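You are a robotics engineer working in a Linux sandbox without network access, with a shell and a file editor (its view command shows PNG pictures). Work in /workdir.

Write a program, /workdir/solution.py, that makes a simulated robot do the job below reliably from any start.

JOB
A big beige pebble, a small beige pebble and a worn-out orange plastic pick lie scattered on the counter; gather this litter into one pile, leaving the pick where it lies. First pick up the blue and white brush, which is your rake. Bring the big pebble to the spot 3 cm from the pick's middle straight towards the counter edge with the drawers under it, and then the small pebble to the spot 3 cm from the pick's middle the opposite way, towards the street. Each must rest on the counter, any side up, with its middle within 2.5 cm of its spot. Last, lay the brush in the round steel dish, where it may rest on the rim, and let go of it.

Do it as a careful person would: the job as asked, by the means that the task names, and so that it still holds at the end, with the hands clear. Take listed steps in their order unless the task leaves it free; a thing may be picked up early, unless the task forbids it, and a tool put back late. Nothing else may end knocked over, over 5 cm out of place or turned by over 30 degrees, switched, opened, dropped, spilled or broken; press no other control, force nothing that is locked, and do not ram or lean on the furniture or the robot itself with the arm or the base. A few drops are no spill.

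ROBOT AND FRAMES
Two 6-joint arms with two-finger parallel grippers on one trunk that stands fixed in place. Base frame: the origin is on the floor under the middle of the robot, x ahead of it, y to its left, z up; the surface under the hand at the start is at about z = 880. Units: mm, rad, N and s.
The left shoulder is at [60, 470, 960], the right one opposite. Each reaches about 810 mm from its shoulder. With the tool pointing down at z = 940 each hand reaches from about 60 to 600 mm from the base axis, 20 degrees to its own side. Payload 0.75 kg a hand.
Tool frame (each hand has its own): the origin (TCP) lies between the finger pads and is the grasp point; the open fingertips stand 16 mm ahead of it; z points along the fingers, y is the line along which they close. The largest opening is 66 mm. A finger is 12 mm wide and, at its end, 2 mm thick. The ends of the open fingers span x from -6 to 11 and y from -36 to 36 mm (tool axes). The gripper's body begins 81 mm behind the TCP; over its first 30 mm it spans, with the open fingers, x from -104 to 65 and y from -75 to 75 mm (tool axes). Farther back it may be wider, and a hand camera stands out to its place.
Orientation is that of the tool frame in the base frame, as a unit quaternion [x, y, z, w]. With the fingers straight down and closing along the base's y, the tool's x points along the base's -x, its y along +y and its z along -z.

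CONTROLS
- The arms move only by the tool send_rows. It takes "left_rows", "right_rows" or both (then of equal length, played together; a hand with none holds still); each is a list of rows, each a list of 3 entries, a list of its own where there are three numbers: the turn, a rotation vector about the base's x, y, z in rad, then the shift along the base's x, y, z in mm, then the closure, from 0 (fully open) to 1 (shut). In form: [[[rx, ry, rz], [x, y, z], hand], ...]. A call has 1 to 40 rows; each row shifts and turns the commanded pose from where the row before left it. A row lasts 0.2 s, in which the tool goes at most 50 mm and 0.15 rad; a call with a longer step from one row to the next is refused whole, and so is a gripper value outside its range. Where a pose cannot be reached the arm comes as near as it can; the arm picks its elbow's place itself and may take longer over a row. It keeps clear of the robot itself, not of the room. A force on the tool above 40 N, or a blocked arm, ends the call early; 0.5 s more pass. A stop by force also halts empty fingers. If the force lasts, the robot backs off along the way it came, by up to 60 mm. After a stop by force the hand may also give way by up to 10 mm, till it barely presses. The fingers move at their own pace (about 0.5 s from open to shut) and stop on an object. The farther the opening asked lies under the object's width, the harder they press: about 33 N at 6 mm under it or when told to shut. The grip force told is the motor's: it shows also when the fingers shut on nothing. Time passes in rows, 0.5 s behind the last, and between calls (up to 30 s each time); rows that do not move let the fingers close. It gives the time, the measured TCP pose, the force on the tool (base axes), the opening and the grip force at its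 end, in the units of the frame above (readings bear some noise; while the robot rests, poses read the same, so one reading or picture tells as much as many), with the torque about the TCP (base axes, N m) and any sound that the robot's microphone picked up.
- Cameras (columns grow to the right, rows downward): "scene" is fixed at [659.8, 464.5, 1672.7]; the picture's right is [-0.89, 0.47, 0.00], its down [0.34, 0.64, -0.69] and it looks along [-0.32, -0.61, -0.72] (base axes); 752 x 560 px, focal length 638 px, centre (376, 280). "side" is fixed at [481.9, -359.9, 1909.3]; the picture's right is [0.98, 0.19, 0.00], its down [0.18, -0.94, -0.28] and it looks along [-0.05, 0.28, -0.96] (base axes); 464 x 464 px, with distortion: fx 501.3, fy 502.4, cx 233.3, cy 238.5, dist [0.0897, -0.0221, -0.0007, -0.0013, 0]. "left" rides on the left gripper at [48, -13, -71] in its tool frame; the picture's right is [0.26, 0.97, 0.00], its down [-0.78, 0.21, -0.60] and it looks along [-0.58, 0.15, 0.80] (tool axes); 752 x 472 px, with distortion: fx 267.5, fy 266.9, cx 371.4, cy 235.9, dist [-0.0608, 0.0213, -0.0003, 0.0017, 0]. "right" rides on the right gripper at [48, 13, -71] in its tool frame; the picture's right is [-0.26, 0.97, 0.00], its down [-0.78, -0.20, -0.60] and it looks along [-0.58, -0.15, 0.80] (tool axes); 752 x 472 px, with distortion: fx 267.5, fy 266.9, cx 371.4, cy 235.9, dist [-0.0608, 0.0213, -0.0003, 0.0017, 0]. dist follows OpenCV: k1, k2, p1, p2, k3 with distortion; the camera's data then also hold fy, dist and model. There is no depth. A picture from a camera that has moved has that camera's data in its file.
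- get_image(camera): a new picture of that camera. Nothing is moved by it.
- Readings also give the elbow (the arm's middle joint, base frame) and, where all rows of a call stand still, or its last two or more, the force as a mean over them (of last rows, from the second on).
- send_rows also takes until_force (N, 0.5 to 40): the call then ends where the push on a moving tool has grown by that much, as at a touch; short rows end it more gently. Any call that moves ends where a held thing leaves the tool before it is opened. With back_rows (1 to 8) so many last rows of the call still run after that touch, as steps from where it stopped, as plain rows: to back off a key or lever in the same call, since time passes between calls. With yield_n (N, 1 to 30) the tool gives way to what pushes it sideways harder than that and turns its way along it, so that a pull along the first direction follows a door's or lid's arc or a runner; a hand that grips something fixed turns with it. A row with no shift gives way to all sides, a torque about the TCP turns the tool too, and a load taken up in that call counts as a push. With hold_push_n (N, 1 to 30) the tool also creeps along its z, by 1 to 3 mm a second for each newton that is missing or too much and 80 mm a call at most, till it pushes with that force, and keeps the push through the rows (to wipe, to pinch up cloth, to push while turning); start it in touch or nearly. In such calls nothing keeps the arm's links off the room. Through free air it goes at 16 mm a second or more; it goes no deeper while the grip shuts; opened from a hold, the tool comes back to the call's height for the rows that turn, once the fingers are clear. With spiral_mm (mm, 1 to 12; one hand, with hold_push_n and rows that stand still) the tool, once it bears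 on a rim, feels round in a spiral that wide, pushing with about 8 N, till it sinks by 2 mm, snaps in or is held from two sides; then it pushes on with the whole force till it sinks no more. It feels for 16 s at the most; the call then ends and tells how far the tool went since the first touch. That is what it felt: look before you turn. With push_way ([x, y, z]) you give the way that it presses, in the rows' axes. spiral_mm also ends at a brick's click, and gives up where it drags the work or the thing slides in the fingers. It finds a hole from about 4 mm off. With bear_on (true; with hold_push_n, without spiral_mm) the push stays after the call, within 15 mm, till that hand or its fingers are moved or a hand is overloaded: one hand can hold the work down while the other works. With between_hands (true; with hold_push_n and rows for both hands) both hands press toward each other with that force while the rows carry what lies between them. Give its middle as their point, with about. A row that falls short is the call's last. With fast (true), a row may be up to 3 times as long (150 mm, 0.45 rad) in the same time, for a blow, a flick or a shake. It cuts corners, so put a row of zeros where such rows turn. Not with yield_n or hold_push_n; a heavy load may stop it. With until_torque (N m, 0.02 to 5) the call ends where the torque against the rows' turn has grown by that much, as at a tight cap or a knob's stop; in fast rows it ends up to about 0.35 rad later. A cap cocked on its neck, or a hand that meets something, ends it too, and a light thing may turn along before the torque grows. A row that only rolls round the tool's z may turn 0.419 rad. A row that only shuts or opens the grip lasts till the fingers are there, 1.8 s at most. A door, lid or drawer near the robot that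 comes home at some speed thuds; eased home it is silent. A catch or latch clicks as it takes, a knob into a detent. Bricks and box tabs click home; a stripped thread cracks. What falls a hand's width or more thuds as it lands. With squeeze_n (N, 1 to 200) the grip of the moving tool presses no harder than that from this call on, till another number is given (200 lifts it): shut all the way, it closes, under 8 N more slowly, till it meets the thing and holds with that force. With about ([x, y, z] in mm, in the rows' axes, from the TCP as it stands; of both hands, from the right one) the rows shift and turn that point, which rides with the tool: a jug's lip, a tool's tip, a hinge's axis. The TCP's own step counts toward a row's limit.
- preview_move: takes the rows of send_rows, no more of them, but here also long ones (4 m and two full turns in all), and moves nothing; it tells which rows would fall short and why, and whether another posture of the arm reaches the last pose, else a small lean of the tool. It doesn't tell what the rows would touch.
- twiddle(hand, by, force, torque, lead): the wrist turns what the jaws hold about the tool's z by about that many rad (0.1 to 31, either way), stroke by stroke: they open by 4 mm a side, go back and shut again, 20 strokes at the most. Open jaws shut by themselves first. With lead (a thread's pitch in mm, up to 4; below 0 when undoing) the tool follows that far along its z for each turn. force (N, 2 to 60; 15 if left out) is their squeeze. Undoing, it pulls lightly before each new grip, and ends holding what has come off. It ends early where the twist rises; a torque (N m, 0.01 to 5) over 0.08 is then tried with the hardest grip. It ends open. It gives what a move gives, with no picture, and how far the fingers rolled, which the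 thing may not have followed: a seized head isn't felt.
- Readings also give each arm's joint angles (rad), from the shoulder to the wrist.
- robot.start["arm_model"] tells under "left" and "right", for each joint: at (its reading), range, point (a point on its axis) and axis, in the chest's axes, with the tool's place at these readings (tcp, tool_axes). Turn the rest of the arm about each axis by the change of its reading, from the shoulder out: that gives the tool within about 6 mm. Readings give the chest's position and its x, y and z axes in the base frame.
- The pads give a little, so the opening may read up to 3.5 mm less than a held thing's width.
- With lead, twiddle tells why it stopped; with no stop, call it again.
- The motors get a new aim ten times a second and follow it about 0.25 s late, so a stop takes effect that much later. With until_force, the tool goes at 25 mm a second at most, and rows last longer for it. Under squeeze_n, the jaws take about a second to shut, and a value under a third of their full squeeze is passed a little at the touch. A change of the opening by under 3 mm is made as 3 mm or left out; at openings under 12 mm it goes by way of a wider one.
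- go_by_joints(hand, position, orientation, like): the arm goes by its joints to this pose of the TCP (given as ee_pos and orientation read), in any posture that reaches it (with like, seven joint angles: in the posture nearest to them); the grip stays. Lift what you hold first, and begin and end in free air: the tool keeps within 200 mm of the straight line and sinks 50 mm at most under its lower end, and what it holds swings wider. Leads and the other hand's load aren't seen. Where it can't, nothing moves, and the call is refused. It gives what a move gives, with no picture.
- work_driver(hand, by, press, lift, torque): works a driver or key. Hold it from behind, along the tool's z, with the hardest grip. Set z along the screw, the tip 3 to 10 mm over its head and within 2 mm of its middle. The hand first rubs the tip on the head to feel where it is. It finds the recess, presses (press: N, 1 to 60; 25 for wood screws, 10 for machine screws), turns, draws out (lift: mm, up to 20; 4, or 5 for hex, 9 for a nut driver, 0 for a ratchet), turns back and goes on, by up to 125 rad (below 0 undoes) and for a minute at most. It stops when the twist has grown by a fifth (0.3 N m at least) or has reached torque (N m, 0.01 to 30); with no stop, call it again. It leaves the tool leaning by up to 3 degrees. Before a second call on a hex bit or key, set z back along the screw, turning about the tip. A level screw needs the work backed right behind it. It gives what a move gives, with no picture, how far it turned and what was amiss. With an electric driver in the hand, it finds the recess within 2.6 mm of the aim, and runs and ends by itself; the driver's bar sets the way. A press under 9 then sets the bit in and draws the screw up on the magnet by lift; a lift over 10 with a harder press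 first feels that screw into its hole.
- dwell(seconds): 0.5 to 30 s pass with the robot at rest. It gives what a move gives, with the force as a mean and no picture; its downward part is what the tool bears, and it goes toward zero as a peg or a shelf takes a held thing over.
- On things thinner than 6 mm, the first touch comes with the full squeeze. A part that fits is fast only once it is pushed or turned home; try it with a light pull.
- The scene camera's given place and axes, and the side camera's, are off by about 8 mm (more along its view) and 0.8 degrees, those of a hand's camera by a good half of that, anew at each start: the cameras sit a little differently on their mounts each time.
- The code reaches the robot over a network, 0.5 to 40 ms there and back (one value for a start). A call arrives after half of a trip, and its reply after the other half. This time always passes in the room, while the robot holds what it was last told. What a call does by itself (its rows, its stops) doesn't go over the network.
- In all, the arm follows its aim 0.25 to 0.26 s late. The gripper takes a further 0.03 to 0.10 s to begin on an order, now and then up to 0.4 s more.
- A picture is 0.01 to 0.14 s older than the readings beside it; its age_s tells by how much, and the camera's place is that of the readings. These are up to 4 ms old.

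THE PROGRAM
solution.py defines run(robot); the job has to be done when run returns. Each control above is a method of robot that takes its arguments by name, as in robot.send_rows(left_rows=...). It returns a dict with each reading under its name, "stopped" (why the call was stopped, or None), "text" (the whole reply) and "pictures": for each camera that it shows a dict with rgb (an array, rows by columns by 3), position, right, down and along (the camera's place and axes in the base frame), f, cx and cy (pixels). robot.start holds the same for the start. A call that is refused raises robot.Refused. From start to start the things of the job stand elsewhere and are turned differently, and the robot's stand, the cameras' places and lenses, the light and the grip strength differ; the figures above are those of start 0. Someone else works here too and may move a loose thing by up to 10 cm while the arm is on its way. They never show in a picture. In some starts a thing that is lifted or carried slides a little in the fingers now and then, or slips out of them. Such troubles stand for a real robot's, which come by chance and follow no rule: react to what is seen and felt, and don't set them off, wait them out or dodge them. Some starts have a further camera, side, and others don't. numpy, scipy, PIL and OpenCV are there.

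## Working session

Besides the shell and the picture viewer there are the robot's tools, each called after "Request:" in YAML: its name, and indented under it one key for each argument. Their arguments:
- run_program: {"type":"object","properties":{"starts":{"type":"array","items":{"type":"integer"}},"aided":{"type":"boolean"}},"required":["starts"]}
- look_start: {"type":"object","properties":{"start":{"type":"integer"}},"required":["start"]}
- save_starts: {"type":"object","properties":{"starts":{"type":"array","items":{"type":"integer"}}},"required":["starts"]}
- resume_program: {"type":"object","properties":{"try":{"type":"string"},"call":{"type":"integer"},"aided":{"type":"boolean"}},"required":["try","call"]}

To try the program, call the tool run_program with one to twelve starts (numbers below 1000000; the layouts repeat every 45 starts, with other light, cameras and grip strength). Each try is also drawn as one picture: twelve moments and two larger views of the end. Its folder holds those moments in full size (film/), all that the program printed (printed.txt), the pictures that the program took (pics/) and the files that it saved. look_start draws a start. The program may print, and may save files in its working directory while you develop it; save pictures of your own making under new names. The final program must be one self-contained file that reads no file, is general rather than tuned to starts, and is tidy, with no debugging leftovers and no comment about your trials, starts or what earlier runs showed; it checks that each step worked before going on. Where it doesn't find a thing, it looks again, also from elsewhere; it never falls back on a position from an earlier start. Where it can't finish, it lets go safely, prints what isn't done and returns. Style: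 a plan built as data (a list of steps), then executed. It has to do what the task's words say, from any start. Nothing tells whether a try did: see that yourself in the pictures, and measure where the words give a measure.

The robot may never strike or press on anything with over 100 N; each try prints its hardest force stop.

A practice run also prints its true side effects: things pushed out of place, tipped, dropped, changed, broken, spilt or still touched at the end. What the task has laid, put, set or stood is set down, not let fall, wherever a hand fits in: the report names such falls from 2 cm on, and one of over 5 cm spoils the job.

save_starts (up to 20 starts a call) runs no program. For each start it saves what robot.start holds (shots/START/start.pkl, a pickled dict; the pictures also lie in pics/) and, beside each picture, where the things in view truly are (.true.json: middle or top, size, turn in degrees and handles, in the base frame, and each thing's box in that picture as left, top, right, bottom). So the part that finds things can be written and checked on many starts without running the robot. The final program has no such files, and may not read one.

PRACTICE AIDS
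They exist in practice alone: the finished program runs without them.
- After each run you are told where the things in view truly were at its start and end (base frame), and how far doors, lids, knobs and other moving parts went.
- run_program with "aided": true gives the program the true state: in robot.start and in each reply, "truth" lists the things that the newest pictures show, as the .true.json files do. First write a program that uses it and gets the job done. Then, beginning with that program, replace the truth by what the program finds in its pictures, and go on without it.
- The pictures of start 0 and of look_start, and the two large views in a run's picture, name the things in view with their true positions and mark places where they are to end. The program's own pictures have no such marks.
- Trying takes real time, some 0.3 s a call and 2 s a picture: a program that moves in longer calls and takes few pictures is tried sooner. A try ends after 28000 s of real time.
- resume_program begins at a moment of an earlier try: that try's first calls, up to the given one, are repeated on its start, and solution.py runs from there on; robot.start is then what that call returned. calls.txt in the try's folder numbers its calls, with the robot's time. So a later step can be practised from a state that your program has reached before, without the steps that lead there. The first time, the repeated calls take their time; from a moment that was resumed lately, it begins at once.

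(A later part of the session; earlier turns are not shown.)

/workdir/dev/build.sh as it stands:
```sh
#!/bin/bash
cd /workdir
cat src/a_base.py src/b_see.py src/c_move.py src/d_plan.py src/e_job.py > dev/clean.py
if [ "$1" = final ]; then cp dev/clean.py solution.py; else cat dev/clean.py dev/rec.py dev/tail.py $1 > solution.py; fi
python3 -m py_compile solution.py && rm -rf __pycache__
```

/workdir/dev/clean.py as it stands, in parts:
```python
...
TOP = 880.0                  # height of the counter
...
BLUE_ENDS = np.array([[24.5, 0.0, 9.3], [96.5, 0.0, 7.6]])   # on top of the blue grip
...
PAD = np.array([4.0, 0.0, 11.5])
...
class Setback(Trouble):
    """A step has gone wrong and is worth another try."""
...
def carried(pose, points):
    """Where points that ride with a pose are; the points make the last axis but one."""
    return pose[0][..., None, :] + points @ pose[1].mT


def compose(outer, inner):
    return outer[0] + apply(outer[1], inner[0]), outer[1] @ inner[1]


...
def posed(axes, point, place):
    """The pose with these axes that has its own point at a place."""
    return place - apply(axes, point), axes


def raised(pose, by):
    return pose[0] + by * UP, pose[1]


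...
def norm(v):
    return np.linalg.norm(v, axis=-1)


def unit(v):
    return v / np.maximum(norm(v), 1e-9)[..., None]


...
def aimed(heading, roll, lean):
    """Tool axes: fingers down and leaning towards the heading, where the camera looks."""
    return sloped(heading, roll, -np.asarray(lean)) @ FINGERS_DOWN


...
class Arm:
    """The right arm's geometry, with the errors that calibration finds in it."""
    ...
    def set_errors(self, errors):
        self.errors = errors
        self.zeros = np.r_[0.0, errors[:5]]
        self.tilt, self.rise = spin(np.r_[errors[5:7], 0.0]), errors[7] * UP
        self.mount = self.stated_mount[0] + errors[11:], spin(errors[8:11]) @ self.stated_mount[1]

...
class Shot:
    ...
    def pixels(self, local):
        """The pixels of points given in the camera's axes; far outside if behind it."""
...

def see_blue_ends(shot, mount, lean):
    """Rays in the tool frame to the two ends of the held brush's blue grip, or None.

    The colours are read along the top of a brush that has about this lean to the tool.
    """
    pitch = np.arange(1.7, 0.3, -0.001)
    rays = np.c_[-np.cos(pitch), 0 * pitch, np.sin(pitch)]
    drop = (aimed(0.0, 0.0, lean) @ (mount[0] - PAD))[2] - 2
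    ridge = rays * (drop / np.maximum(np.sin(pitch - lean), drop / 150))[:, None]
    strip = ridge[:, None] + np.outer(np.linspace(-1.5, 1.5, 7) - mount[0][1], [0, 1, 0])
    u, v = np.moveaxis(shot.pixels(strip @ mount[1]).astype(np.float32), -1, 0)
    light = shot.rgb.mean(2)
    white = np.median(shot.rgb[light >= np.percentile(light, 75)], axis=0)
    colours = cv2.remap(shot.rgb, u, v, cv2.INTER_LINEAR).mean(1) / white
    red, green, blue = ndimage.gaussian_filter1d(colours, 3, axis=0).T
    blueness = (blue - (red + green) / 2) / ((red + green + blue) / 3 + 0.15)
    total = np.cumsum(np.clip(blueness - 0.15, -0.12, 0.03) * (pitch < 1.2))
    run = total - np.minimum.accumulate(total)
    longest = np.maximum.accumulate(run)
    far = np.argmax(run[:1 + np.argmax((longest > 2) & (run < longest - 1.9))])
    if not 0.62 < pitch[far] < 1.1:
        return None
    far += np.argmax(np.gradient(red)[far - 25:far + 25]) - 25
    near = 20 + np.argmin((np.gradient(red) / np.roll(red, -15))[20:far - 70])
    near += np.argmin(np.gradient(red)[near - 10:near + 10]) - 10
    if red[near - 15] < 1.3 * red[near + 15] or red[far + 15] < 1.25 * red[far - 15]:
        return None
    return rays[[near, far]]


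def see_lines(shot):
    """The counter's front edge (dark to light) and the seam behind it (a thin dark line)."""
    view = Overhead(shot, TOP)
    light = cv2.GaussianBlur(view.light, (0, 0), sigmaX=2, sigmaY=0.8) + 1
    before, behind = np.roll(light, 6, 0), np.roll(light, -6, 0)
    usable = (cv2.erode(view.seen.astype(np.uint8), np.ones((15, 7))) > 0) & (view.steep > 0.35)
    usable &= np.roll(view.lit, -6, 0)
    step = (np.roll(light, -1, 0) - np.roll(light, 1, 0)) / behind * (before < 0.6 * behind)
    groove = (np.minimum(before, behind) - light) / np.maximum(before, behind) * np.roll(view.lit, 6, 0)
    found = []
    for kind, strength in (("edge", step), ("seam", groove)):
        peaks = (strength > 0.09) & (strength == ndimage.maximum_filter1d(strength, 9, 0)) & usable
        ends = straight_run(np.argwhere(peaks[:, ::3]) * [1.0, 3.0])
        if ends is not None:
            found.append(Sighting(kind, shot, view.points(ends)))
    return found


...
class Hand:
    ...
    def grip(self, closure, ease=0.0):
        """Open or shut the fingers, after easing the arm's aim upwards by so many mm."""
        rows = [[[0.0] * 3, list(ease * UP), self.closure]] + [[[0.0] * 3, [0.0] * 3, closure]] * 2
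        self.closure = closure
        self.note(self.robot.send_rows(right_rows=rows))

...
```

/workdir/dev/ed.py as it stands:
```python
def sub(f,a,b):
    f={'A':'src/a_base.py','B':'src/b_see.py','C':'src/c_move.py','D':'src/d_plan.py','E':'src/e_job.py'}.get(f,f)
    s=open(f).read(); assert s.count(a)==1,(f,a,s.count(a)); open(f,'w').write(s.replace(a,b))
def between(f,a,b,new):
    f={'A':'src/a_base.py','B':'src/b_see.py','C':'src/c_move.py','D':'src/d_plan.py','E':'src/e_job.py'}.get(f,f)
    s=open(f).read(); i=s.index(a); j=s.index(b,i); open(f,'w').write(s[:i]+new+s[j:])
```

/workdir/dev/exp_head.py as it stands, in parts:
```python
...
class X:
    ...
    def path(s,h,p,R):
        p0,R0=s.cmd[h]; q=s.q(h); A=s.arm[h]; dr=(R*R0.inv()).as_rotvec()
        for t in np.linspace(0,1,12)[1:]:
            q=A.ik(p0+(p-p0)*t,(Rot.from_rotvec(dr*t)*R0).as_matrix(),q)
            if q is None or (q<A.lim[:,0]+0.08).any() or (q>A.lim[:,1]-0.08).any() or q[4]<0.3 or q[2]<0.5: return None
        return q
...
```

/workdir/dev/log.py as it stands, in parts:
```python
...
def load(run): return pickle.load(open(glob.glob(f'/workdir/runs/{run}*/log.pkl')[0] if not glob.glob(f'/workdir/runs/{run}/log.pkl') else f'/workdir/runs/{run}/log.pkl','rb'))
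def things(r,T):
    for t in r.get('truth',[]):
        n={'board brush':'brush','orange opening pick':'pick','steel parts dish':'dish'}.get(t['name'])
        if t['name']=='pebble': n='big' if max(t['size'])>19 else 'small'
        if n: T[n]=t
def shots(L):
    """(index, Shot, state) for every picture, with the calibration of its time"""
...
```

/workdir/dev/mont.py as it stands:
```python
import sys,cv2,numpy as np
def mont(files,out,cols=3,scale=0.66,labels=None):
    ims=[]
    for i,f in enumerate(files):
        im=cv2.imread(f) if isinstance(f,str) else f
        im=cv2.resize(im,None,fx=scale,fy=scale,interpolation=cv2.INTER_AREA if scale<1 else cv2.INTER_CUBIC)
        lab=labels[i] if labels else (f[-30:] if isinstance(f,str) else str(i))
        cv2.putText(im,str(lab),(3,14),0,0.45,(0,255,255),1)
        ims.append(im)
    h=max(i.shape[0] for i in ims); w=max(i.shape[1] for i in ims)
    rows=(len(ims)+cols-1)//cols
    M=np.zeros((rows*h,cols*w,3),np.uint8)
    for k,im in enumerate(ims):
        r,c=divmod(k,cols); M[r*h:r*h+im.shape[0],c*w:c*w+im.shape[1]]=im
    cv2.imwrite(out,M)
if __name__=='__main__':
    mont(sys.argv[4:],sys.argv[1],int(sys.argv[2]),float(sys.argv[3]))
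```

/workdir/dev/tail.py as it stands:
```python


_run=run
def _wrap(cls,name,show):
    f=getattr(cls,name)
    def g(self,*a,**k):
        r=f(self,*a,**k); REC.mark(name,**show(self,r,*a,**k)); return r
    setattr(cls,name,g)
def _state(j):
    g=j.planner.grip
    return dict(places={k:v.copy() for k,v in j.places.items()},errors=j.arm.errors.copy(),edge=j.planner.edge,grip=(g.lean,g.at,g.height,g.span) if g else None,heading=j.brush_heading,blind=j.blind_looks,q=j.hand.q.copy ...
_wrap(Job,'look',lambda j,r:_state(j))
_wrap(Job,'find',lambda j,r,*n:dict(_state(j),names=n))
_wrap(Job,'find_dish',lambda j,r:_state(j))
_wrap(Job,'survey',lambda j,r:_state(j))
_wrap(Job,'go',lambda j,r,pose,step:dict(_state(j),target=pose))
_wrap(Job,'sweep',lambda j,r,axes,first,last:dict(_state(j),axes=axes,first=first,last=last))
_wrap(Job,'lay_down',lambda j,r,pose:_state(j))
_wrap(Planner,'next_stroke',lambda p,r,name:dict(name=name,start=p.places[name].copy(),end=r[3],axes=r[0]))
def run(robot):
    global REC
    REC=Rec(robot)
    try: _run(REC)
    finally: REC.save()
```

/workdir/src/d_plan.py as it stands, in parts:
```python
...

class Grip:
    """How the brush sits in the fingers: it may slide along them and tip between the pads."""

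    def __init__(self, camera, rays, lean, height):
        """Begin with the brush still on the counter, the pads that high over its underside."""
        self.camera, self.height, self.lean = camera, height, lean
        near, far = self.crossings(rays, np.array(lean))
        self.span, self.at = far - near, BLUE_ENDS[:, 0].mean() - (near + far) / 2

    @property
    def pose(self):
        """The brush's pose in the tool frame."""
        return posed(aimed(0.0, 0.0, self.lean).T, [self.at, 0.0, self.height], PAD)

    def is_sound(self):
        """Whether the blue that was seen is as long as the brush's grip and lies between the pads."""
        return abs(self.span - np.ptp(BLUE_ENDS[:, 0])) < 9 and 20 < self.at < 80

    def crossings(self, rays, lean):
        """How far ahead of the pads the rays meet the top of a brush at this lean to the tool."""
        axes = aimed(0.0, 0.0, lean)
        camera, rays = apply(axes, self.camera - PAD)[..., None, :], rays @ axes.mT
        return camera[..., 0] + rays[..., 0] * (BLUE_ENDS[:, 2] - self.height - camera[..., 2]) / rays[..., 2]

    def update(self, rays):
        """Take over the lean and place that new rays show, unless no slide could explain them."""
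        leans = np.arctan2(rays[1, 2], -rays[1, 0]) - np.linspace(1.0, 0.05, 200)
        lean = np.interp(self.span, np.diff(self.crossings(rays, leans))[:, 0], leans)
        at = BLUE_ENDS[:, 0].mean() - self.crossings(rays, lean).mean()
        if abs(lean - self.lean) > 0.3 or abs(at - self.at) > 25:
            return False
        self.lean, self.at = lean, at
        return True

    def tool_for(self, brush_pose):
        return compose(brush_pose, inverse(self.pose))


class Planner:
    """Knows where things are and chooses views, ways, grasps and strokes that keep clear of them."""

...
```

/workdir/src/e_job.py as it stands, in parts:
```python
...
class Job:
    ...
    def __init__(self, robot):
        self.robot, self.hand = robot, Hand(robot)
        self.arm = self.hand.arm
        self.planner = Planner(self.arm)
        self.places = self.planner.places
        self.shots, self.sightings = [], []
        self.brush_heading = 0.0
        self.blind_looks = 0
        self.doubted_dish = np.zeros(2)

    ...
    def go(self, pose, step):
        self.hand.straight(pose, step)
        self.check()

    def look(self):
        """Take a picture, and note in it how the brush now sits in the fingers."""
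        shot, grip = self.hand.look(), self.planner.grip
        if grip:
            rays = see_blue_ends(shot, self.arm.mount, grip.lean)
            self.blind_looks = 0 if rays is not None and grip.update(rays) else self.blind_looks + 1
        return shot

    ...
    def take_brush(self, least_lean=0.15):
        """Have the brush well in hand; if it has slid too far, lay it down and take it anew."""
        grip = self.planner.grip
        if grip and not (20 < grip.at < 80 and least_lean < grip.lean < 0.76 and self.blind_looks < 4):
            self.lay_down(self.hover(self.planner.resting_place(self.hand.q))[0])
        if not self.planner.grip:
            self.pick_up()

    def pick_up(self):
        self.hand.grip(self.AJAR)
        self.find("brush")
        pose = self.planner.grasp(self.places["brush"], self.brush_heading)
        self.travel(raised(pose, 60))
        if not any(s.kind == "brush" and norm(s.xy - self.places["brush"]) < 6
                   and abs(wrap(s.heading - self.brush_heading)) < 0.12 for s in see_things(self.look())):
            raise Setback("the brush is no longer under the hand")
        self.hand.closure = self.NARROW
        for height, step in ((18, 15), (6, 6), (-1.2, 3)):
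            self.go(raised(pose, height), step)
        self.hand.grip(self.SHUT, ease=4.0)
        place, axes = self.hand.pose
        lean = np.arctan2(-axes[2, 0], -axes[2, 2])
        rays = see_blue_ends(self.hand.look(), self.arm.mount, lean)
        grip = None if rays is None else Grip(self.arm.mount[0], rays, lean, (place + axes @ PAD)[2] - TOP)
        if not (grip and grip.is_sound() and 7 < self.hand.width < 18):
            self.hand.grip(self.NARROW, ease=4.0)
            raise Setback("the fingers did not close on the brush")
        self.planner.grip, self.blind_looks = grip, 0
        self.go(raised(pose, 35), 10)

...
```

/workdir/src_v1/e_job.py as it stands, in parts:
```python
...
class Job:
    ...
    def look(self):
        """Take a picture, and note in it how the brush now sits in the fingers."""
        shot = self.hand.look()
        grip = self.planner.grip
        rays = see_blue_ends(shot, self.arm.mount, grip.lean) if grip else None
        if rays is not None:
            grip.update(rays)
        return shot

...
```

View /workdir/runs/011_start49/film.png

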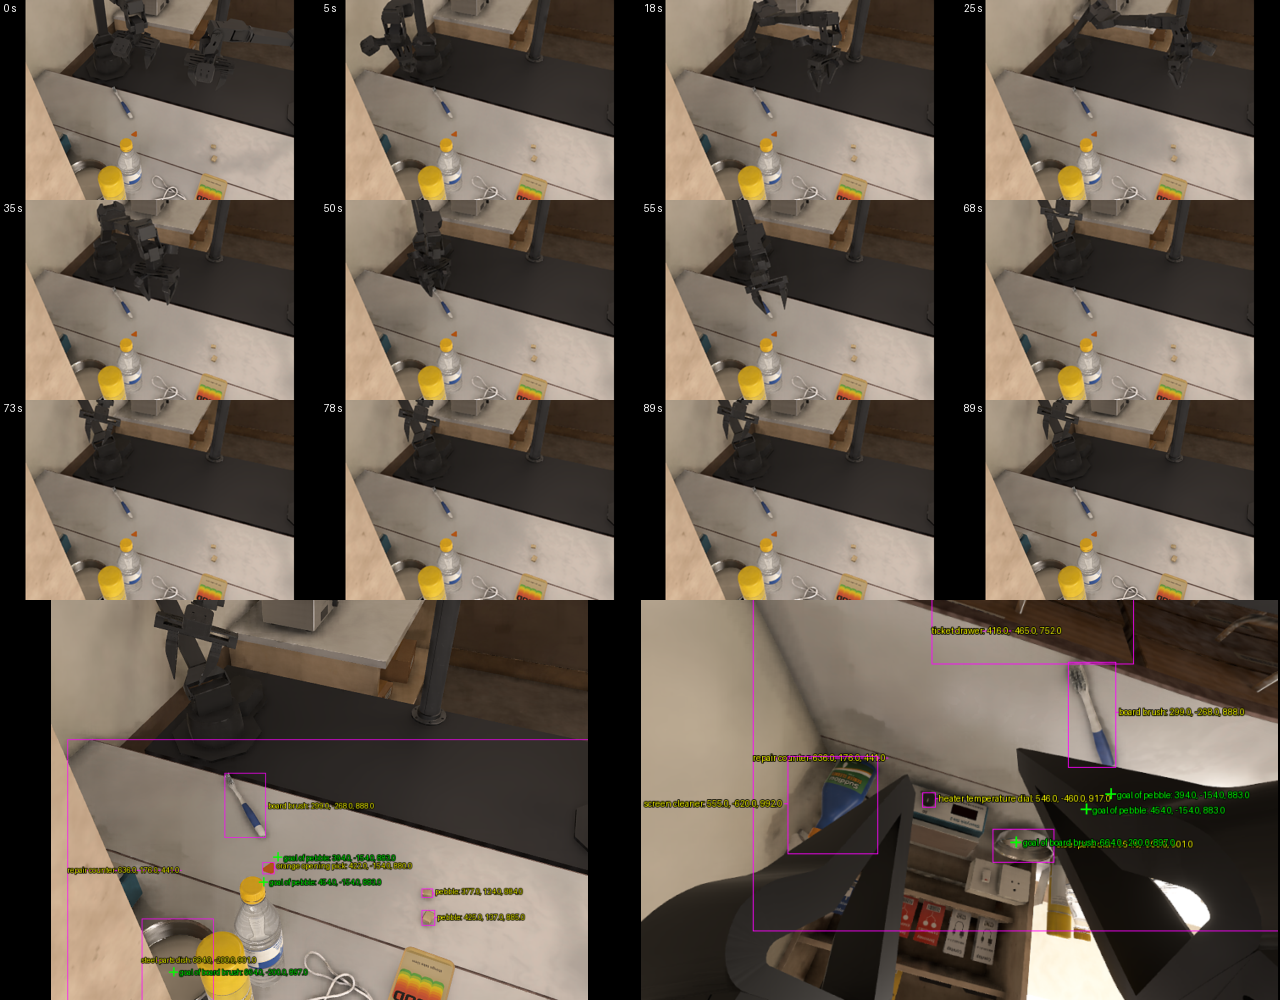

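```bash
cd /workdir && python3 - <<'E'
exec(open('/workdir/dev/log.py').read().split("if __name__")[0])
import os
R=[]
for d in glob.glob('runs/01[01]*'):
    L=load(os.path.basename(d))
    for n,k,r in L:
        if n=='send_rows' and not r['stopped']: R.append([*r['right_joint angles'],norm(np.array(r['right_wrist_force'])),r['right_elbow'][1],r['right_elbow'][0]])
R=np.array(R)
for a,b in zip([.5,.6,.7,.8,.9,1,1.2,1.5,2,2.4],[.6,.7,.8,.9,1,1.2,1.5,2,2.4,3]):
    m=(R[:,3]>=a)&(R[:,3]<b); print(a,m.sum(),np.percentile(R[m,7],[50,90,100]))
print('elbow y',np.percentile(R[:,8],[0,0.5,2,10,50]),'x',np.percentile(R[:,9],[0,0.5,2,10,50]))
arm=Arm(L[0][2]); print(arm.crook,arm.lengths,arm.shoulder)
ims=[];labs=[]
for run,sel in (('011_start61',lambda i,w:5<w<18),('011_start63',lambda i,w:5<w<18),('011_start52',lambda i,w:5<w<18),('011_start60',lambda i,w:5<w<18)):
    L=load(run); W={}; w=66
    for i,(n,k,r) in enumerate(L): w=r.get('right_width',w); W[i]=w
    c=0
    for i,s,st in shots(L):
        if not sel(i,W[i]): continue
        first=L[i+1][0]!='mark:look'
        arm.set_errors(st['errors']); pose=arm.pose(s.joints); tl=np.arctan2(-pose[1][2,0],-pose[1][2,2])
        if first:
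            rays=see_blue_ends(s,s.mount,tl); G=None if rays is None else Grip(s.mount[0],rays,tl,(pose[0]+pose[1]@PAD)[2]-TOP)
            if G and G.is_sound(): continue
            lab='%s %d l%.2f '%(run[9:],i,tl)+('%.0f %.0f'%(G.span,G.at) if G else 'None')
        elif st['blind'] or st['grip'][1]>65: rays=see_blue_ends(s,s.mount,st['grip'][0]); lab='%s %d'%(run[9:],i)
        else: continue
        im=s.rgb[...,::-1].copy()
        if rays is not None:
            for px in s.pixels((rays*[[85],[145]]-[0,s.mount[0][1],0])@s.mount[1]): cv2.circle(im,tuple(px.round().astype(int)),1,(0,0,255),-1)
        c+=1
        if c<3: ims.append(im[60:320,290:450]); labs.append(lab)
mont(ims,'view/a.png',7,1.4,labs)
E
```

```text
0.5 55 [29.6 34.7 37.5]
0.6 111 [27.5 33.2 38.5]
0.7 83 [29.8 36.5 38.9]
0.8 74 [24.8 32.6 36. ]
0.9 93 [23.3 30.3 34.1]
1 226 [20.7 27.3 30.7]
1.2 467 [11.2 22.3 26.1]
1.5 527 [13.7 19.  22.4]
2 222 [11.2 14.6 33.4]
2.4 20 [10.9 12.6 16.2]
elbow y [-690.1 -627.  -578.  -451.  -335.1] x [-123.9  -76.7  -37.3   81.9  147.9]
0.19607554097070717 (np.float64(305.8790937609172), np.float64(299.94524500315055), np.float64(199.7086628065994)) [  60.1 -470.   960. ]Traceback (most recent call last):
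  File "<stdin>", line 21, in <module>
TypeError: 'NoneType' object is not subscriptable
```

View /workdir/view/a.png

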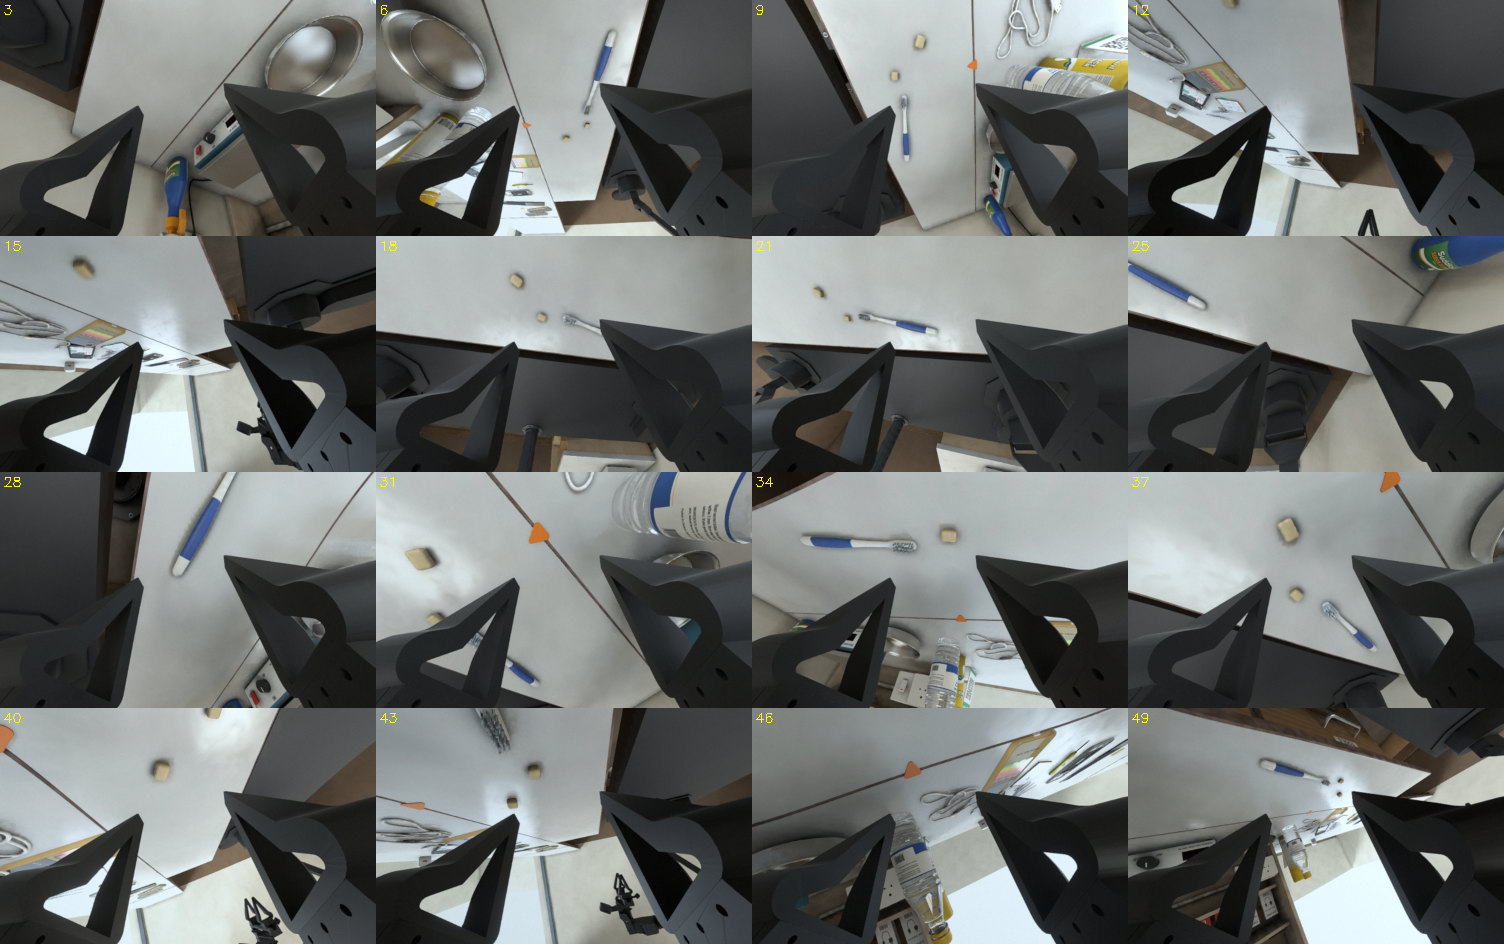

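```bash
cd /workdir && cat > dev/t21.py <<'E'
exec(open('/workdir/dev/log.py').read().split("if __name__")[0])
import os
ims=[];labs=[]; tot=bad=0
for d in sorted(sum((glob.glob(f'/workdir/runs/{a}*') for a in sys.argv[1:]),[])):
    run=os.path.basename(d); L=load(run); W={}; w=66; arm=Arm(L[0][2])
    for i,(n,k,r) in enumerate(L): w=r.get('right_width',w); W[i]=w
    c=0
    for i,s,st in shots(L):
        if not 5<W[i]<18 or st is None: continue
        first=L[i+1][0]!='mark:look'; tot+=1
        arm.set_errors(st['errors']); pose=arm.pose(s.joints); tl=np.arctan2(-pose[1][2,0],-pose[1][2,2])
        if first:
            rays=see_blue_ends(s,s.mount,tl); G=None if rays is None else Grip(s.mount[0],rays,tl,(pose[0]+pose[1]@PAD)[2]-TOP)
            if G and G.is_sound(): continue
            lab='%s %d l%.2f '%(run[9:],i,tl)+('%.0f %.0f'%(G.span,G.at) if G else 'None')
        elif st['grip'] and (st.get('blind') or st['grip'][1]>70): rays=see_blue_ends(s,s.mount,st['grip'][0]); lab='%s %d'%(run[9:],i)
        else: continue
        im=s.rgb[...,::-1].copy()
        if rays is not None:
            for px in s.pixels((rays*[[85],[145]]-[0,s.mount[0][1],0])@s.mount[1]): cv2.circle(im,tuple(px.round().astype(int)),1,(0,0,255),-1)
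        c+=1; bad+=1
        if c<3: ims.append(im[60:320,290:450]); labs.append(lab)
print(tot,bad)
if ims: mont(ims[:14],'view/a.png',7,1.4,labs)
E
python3 dev/t21.py 011
```

```text
181 13
```

View /workdir/view/a.png

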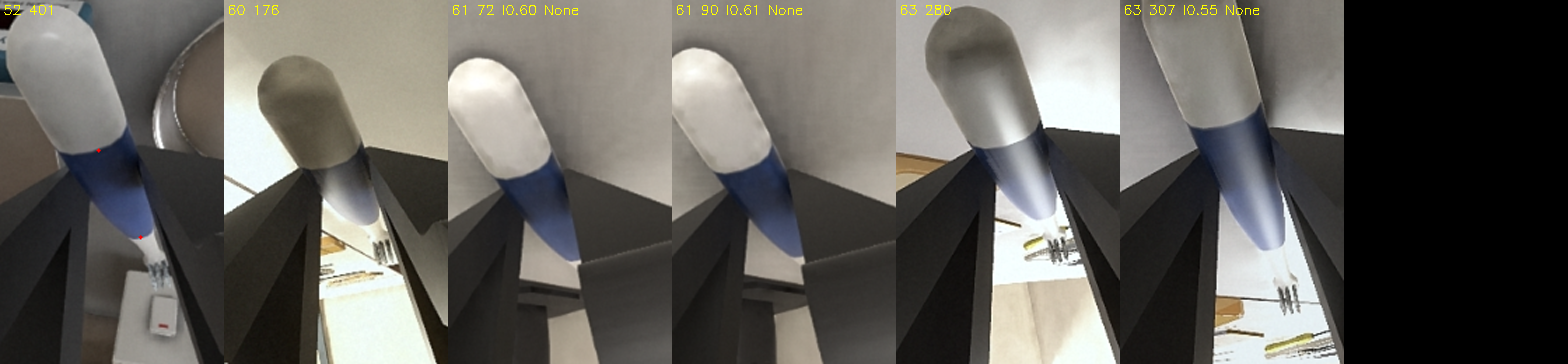

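```bash
cd /workdir && python3 - <<'E'
exec(open('dev/ed.py').read())
between('B','def see_blue_ends','def see_lines','''def see_blue_end(shot, mount, expected, angles):
    """The ray, in the tool frame, to one end of the held brush's blue grip, or None.

    The end is the sharpest change from blue to white along the top of the brush. It is
    sought at a run of angles from where it is expected, which begins on the blue side.
    """
    x, y, z = expected - mount[0]
    reach, pitch = np.hypot(x, z), np.arctan2(z, -x) + angles
    across = np.linspace(-3.5, 1.5, 11)
    rounded = pitch[:, None] + 0.07 * across ** 2 / reach
    strip = np.stack(np.broadcast_arrays(-np.cos(rounded), (y + across) / reach, np.sin(rounded)), -1)
    u, v = np.moveaxis(shot.pixels(reach * strip @ mount[1]).astype(np.float32), -1, 0)
    colours = ndimage.gaussian_filter1d(cv2.remap(shot.rgb, u, v, cv2.INTER_LINEAR).mean(1), 3, axis=0)
    red, _, blue = colours.T
    end = 12 + np.argmax(np.gradient(red - 0.5 * blue)[12:-12])
    blueness = (blue - red) / (blue + red + 20)
    if blueness[end - 12] < blueness[end + 12] + 0.02 or red[end + 12] < 1.1 * red[end - 12]:
        return None
    return np.array([-np.cos(pitch[end]), 0.0, np.sin(pitch[end])])


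''')
between('D','class Grip:','    def tool_for','''class Grip:
    """How the brush sits in the fingers: it may slide along them and tip between the pads."""

    def __init__(self, mount, tool, brush_middle):
        """Begin with the brush still on the counter, the middle of its blue grip at a known place."""
        pads, heading = tool[0] + tool[1] @ PAD, unit(-tool[1][:2, 0])
        self.mount, self.height = mount, pads[2] - TOP
        self.lean = np.arctan2(-tool[1][2, 0], -tool[1][2, 2])
        self.at = BLUE_ENDS[:, 0].mean() + (pads[:2] - brush_middle) @ heading
        self.span = np.ptp(BLUE_ENDS[:, 0])
        self.blind_looks = 0

    @property
    def pose(self):
        """The brush's pose in the tool frame."""
        return posed(aimed(0.0, 0.0, self.lean).T, [self.at, 0.0, self.height], PAD)

    def rays(self, shot, leeway):
        near, far = carried(self.pose, BLUE_ENDS)
        return (see_blue_end(shot, self.mount, near, np.arange(-0.12, 0.15, 0.001)),
                see_blue_end(shot, self.mount, far, np.arange(1.5 * leeway, -leeway, -0.001)))

    def crossing(self, ray, end, lean):
        """How far ahead of the pads a ray meets the height of a blue end, at this lean to the tool."""
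        axes = aimed(0.0, 0.0, lean)
        camera, ray = axes @ (self.mount[0] - PAD), axes @ ray
        return camera[..., 0] + ray[..., 0] * (BLUE_ENDS[end, 2] - self.height - camera[..., 2]) / ray[..., 2]

    def confirm(self, shot):
        """Whether the blue grip shows between the fingers. Notes where, and how long it looks."""
        near = self.rays(shot, 0.03)[0]
        if near is None:
            return False
        self.at = BLUE_ENDS[0, 0] - self.crossing(near, 0, self.lean)
        far = self.rays(shot, 0.03)[1]
        if far is not None:
            span = self.crossing(far, 1, self.lean) - self.crossing(near, 0, self.lean)
            self.span = np.clip(span, self.span - 4, self.span + 4)
        return True

    def update(self, shot):
        """Take over the lean and place at which the blue grip in a shot has its known length."""
        near, far = self.rays(shot, 0.075)
        self.blind_looks += 1
        if near is not None and far is not None:
            leans = np.arctan2(far[2], -far[0]) - np.linspace(1.0, 0.05, 200)
            self.lean = np.interp(self.span, self.crossing(far, 1, leans) - self.crossing(near, 0, leans), leans)
            self.at = BLUE_ENDS[0, 0] - self.crossing(near, 0, self.lean)
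            self.blind_looks = 0

''')
between('E','        shot, grip = self.hand.look()','        return shot','''        shot = self.hand.look()
        if self.planner.grip:
            self.planner.grip.update(shot)
''')
sub('E','        self.blind_looks = 0\n','')
sub('E','self.blind_looks < 4','grip.blind_looks < 4')
between('E','        place, axes = self.hand.pose\n        lean','        self.go(raised(pose, 35)','''        grip = Grip(self.arm.mount, self.hand.pose, self.places["brush"])
        if not (7 < self.hand.width < 18 and grip.confirm(self.hand.look())):
            self.hand.grip(self.NARROW, ease=4.0)
            raise Setback("the fingers did not close on the brush")
        self.planner.grip = grip
''')
sub('dev/tail.py','blind=j.blind_looks','blind=g.blind_looks if g else 0')
E
dev/build.sh
cat > dev/t13.py <<'E'
exec(open('dev/log.py').read().split("if __name__")[0])
import os
ims=[];labs=[]; E=[]; bad=0
for d in sorted(sum((glob.glob(f'/workdir/runs/{a}*') for a in sys.argv[1:]),[])):
    run=os.path.basename(d)
    L=load(run); G=None; o=run[4:]+' '; W={}; w=66; T={}; arm=Arm(L[0][2]); last=None
    for i,(n,k,r) in enumerate(L):
        w=r.get('right_width',w); things(r,T); last=k.get('places',last); W[i]=(w,T.get('brush'),last)
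    for i,s,st in shots(L):
        w,b,pl=W[i]
        if not 5<w<18: G=None; continue
        if st: arm.set_errors(st['errors'])
        pose=arm.pose(s.joints); ok=True
        if G is None:
            G=Grip(arm.mount,pose,pl['brush']); a0=G.at; ok=G.confirm(s); o+=' [%s at %.0f>%.0f span %.1f]'%(ok,a0,G.at,G.span)
        else: G.update(s); ok=not G.blind_looks
        B=compose(pose,G.pose); foot=carried(B,np.array([[186,4,0],[186,-4,0],[4,0,0.]]))[:,2].min(); e=foot-b['foot_top_z'][0]
        if ok: E.append(e)
        else: bad+=1
        if not ok or abs(e-1)>3.5:
            o+=' %d:%s%.0f/%.0f(%+.0f)'%(i,'' if ok else '?',np.degrees(G.lean),G.at,e)
            im=s.rgb[...,::-1].copy()
            for ray,rg in zip(G.rays(s,0.075),(85,145)):
                if ray is not None: cv2.circle(im,tuple(s.pixels((ray*rg-[0,s.mount[0][1],0])@s.mount[1]).round().astype(int)),1,(0,0,255),-1)
            ims.append(im[110:320,290:450]); labs.append('%s %d'%(run[9:],i))
    if '[' in o: print(o)
print(len(E),'blind',bad,np.percentile(E,[0,2,16,50,84,98,100]))
if ims: mont(ims[:21],'view/a.png',7,1.4,labs)
E
python3 dev/t13.py 010 011 | cut -c1-400
```

```text
start0  [True at 70>67 span 71.4] [True at 44>40 span 72.0] 221:?32/41(+2)
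start23  [True at 48>46 span 71.3] [True at 47>44 span 71.2]
start3  [True at 42>37 span 72.5]
start5  [True at 44>40 span 71.5] 156:?45/39(+1) [True at 43>39 span 72.0]
start8  [True at 47>41 span 72.8] [True at 46>42 span 72.8]
start9  [True at 47>42 span 72.0] [True at 46>41 span 72.4]
start52  [True at 52>50 span 73.2] 76:12/50(-3) 288:35/48(+6) 367:35/48(+5) 390:41/49(+5) 398:41/49(+8)
start56  [True at 44>39 span 72.5]
start57  [True at 47>42 span 71.7]
start58  [True at 47>44 span 72.4]
start59  [True at 45>42 span 71.2] [True at 46>42 span 72.8] 218:27/42(+5) 241:27/42(+5)
start60  [True at 46>39 span 72.8] [True at 46>42 span 73.2] [True at 46>41 span 72.0] [True at 45>42 span 72.4]
start61  [True at 45>42 span 73.0] [True at 47>44 span 73.0] [True at 48>43 span 73.0] [True at 46>42 span 72.5] [True at 47>43 span 72.5] [True at 46>42 span 73.0] [True at 45>41 span 73.0] [True at 46>42 span 72.0] [True at 47>43 span 72.5] [True at 46>43 span 73.5]
start63  [True at 45>42 span 73.5] [True at 45>40 span 73.5] 272:41/40(+6) [True at 45>40 span 73.9] [True at 44>45 span 74.9]
322 blind 2 [-2.7 -1.  -0.   1.   2.1  4.5  7.8]
```

View /workdir/view/a.png

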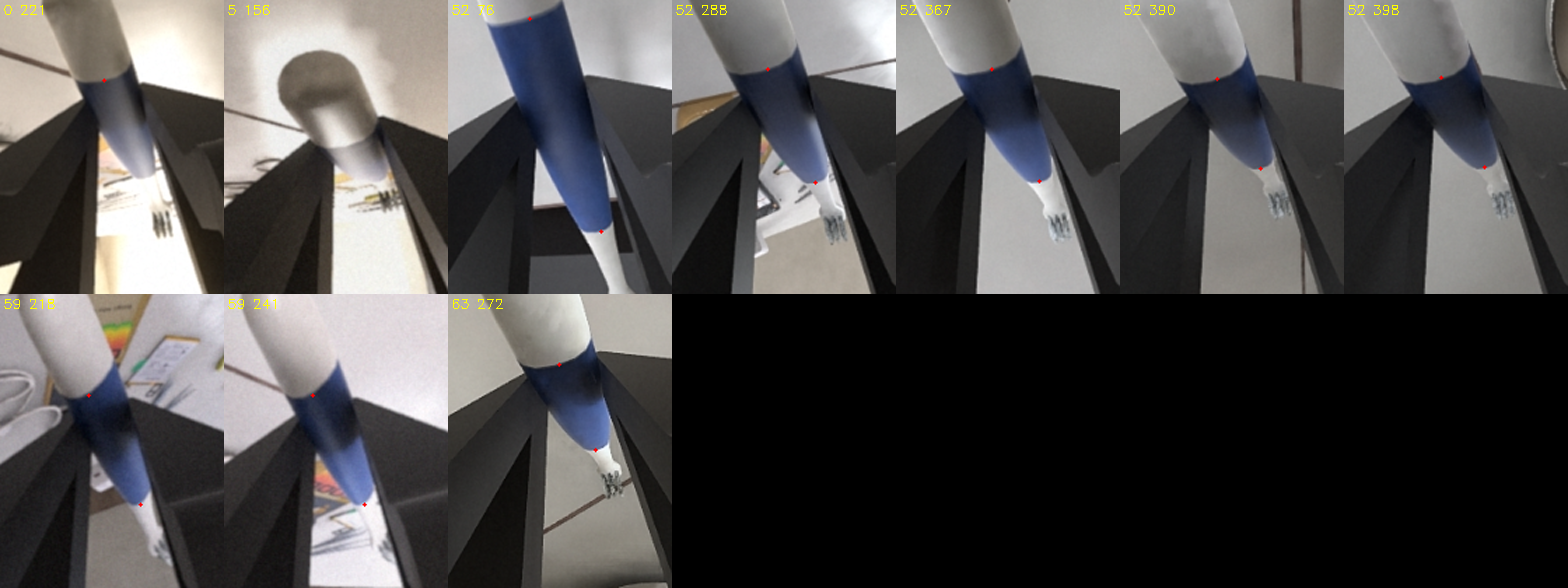

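```bash
cd /workdir && wc -l src/*.py && cat src/a_base.py
```

```text
  230 src/a_base.py
  310 src/b_see.py
   65 src/c_move.py
  273 src/d_plan.py
  339 src/e_job.py
 1217 total
"""Rake two pebbles to either side of a pick with a brush, then lay the brush in a dish.

The right hand does the work and its camera does the looking. A few first pictures
calibrate the arm against the counter; from then on every stroke is planned from a new
picture. Lengths are in mm and angles in rad, in the calibrated base frame. A tool pose
is a pair (place, axes), and most functions also take stacks of poses.
"""
from itertools import combinations, cycle

import cv2
import numpy as np
from scipy import ndimage
from scipy.optimize import least_squares
from scipy.signal import fftconvolve
from scipy.sparse.csgraph import dijkstra
from scipy.spatial.transform import Rotation

TOP = 880.0                  # height of the counter
UP = np.array([0.0, 0.0, 1.0])
FINGERS_DOWN = np.diag([-1.0, 1.0, -1.0])

# The brush's frame: origin under its tail, x towards the head, z along the bristles.
BRUSH_LENGTH = 190.0
BLUE_ENDS = np.array([[24.5, 0.0, 9.3], [96.5, 0.0, 7.6]])   # on top of the blue grip
GRIP_AT = 42.0               # where the fingers take it
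LEANS = (0.48, 0.6)
RAKE_AT = 172.0              # where the side of its head meets a pebble

# In the tool frame: the pads' hold, and the corner of a leaning finger that is lowest.
PAD = np.array([4.0, 0.0, 11.5])
FINGERTIP = np.array([10.0, 0.0, 16.0])

DISH_RADIUS, DISH_HEIGHT = 73.0, 42.0
RADIUS = {"big": 10.5, "small": 8.5, "pick": 14.0, "dish": DISH_RADIUS + 2}
HEIGHT = {"big": 12.0, "small": 10.0, "pick": 1.5, "dish": DISH_HEIGHT}
SPOT = {"big": -30.0, "small": 30.0}                         # from the pick, away from the edge
PILE = ("big", "small", "pick")


class Trouble(Exception):
    """A step cannot be done."""


class Setback(Trouble):
    """A step has gone wrong and is worth another try."""


# ------------------------------------------------------------------------------ geometry

def turn(axis, angle):
    """Rotation matrices about the x, y or z axis (0, 1 or 2)."""
    angle = np.asarray(angle, float)
    i, j = (axis + 1) % 3, (axis + 2) % 3
    m = np.zeros(angle.shape + (3, 3))
    m[..., axis, axis] = 1
    m[..., i, i] = m[..., j, j] = np.cos(angle)
    m[..., j, i], m[..., i, j] = np.sin(angle), -np.sin(angle)
    return m


def spin(vector):
    return Rotation.from_rotvec(vector).as_matrix()


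def apply(matrix, vector):
    return (matrix @ np.asarray(vector, float)[..., None])[..., 0]


def carried(pose, points):
    """Where points that ride with a pose are; the points make the last axis but one."""
    return pose[0][..., None, :] + points @ pose[1].mT


def compose(outer, inner):
    return outer[0] + apply(outer[1], inner[0]), outer[1] @ inner[1]


def inverse(pose):
    return -apply(pose[1].mT, pose[0]), pose[1].mT


def posed(axes, point, place):
    """The pose with these axes that has its own point at a place."""
    return place - apply(axes, point), axes


def raised(pose, by):
    return pose[0] + by * UP, pose[1]


def one_of(poses, index):
    return poses[0][index], poses[1][index]


def norm(v):
    return np.linalg.norm(v, axis=-1)


def unit(v):
    return v / np.maximum(norm(v), 1e-9)[..., None]


def way(angle):
    return np.stack([np.cos(angle), np.sin(angle)], -1)


def bearing(v):
    return np.arctan2(v[..., 1], v[..., 0])


def wrap(angle):
    return (angle + np.pi) % (2 * np.pi) - np.pi


def at_height(xy, z):
    xy = np.asarray(xy, float)
    return np.concatenate([xy, np.broadcast_to(z, xy.shape[:-1])[..., None]], -1)


def sloped(heading, roll, slope):
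    """Axes whose x goes along the heading and down the slope."""
    return turn(2, heading) @ turn(0, roll) @ turn(1, slope)


def aimed(heading, roll, lean):
    """Tool axes: fingers down and leaning towards the heading, where the camera looks."""
    return sloped(heading, roll, -np.asarray(lean)) @ FINGERS_DOWN


def shortfall(value, wanted):
    """A cost that is 0 where a value is as large as wanted and 1 where it is 0."""
    return np.maximum(1 - value / wanted, 0) ** 2


def grid(*ranges):
    return [a.ravel() for a in np.meshgrid(*ranges, indexing="ij")]


# ---------------------------------------------------------------------------- kinematics

class Arm:
    """The right arm's geometry, with the errors that calibration finds in it."""

    JOINTS = [0, 1, 3, 4, 5, 6]
    LINK_TO_TOOL = np.array([[0.0, 0, 1], [0, 1, 0], [-1, 0, 0]])
    # Likely size of each error: five joint zeros, the stand's tilt and height, and the
    # turn and shift of the camera on its mount.
    ERROR_SIZE = np.array([0.015, 0.015, 0.06, 0.05, 0.03, 0.005, 0.005, 4.0,
                           0.005, 0.005, 0.005, 5.0, 5.0, 5.0])

    def __init__(self, start):
        model, chest = start["arm_model"]["right"], np.array(start["chest position"])
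        self.shoulder, elbow, wrist = np.array(model["point"])[[1, 3, 5]] + chest
        tcp, axes = model["tcp"] + chest, np.array(model["tool_axes"]).T
        upper = elbow - self.shoulder
        self.lengths = norm(upper), norm(wrist - elbow), norm(tcp - wrist)
        self.crook = np.arctan2(upper[:2] @ way(model["at"][0]), upper[2]) - model["at"][1]
        self.limits = np.array(model["range"])[self.JOINTS]
        camera = start["pictures"]["right"]
        self.stated_mount = axes.T @ (camera["position"] - tcp), axes.T @ camera_axes(camera)
        self.set_errors(np.zeros(len(self.ERROR_SIZE)))

    def set_errors(self, errors):
        self.errors = errors
        self.zeros = np.r_[0.0, errors[:5]]
        self.tilt, self.rise = spin(np.r_[errors[5:7], 0.0]), errors[7] * UP
        self.mount = self.stated_mount[0] + errors[11:], spin(errors[8:11]) @ self.stated_mount[1]

    def stated_pose(self, q):
        """The tool pose that the robot reports at these joint angles."""
        upper, fore, hand = self.lengths
        waist = turn(2, q[..., 0])
        forearm = waist @ turn(1, q[..., 1] + q[..., 2] - np.pi / 2)
        link = forearm @ turn(0, q[..., 3]) @ turn(1, q[..., 4]) @ turn(0, q[..., 5])
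        place = (self.shoulder + upper * (waist @ turn(1, q[..., 1] + self.crook))[..., 2]
                 + fore * forearm[..., 0] + hand * link[..., 0])
        return place, link @ self.LINK_TO_TOOL

    def stated_joints(self, pose):
        """The inverse of stated_pose, with the elbow up and the wrist bent down."""
        upper, fore, hand = self.lengths
        wrist = pose[0] - hand * pose[1][..., 2] - self.shoulder
        span = np.clip(norm(wrist), 20, upper + fore - 0.01)
        inner = np.arccos((upper ** 2 + span ** 2 - fore ** 2) / (2 * upper * span))
        bend = np.pi - np.arccos((upper ** 2 + fore ** 2 - span ** 2) / (2 * upper * fore))
        waist = bearing(wrist)
        shoulder = np.arctan2(norm(wrist[..., :2]), wrist[..., 2]) - inner - self.crook
        elbow = bend + self.crook
        forearm = turn(2, waist) @ turn(1, shoulder + elbow - np.pi / 2)
        m = forearm.mT @ pose[1] @ self.LINK_TO_TOOL.T
        return np.stack([waist, shoulder, elbow, np.arctan2(m[..., 1, 0], -m[..., 2, 0]),
                         np.arccos(np.clip(m[..., 0, 0], -1, 1)),
                         np.arctan2(m[..., 0, 1], m[..., 0, 2])], -1)

    def pose(self, q):
        """The tool's true pose at these joint readings."""
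        place, axes = self.stated_pose(q + self.zeros)
        return apply(self.tilt, place - self.shoulder) + self.shoulder + self.rise, self.tilt @ axes

    def joints(self, pose):
        place = apply(self.tilt.T, pose[0] - self.shoulder - self.rise) + self.shoulder
        return self.stated_joints((place, self.tilt.T @ pose[1])) - self.zeros

    def camera(self, pose):
        return compose(pose, self.mount)

    def joints_of_picture(self, picture):
        axes = camera_axes(picture) @ self.stated_mount[1].T
        return self.stated_joints((picture["position"] - axes @ self.stated_mount[0], axes))

    def slack(self, q):
        """How far (rad) the joints are from a limit, a stretched arm or a straight wrist."""
        low = np.maximum(self.limits[:, 0] + 0.04, [-1.2, -1.2, 0.5, -1.7, 0.25, -9])
        high = np.minimum(self.limits[:, 1] - 0.04, [1.9, 9, 2.75, 1.7, 9, 9])
        return np.minimum(q - low, high - q).min(-1)

    def lead(self, q, going):
        """How far the joints' commands must lie from q to hold it against weight and friction."""
        elbow = self.lengths[0] * np.sin(q[..., 1] + self.crook)
        fore = self.lengths[1] * np.sin(q[..., 1] + q[..., 2])
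        hand = 100 * np.cos(q[..., 1] + q[..., 2] - np.pi / 2 + q[..., 4])
        loads = (19 * elbow + 12 * fore + 7 * hand) / 1000, (12 * fore + 7 * hand) / 1000
        lead = going * np.array([0.0022, 0.0066, 0.009, 0.0023, 0.004, 0.003])
        lead[..., 1] += 0.0019 * going[..., 1] * np.abs(loads[0]) - 0.0032 * loads[0]
        lead[..., 2] -= 0.002 * loads[1]
        return lead


def camera_axes(picture):
    return np.array([picture["right"], picture["down"], picture["along"]], float).T
```

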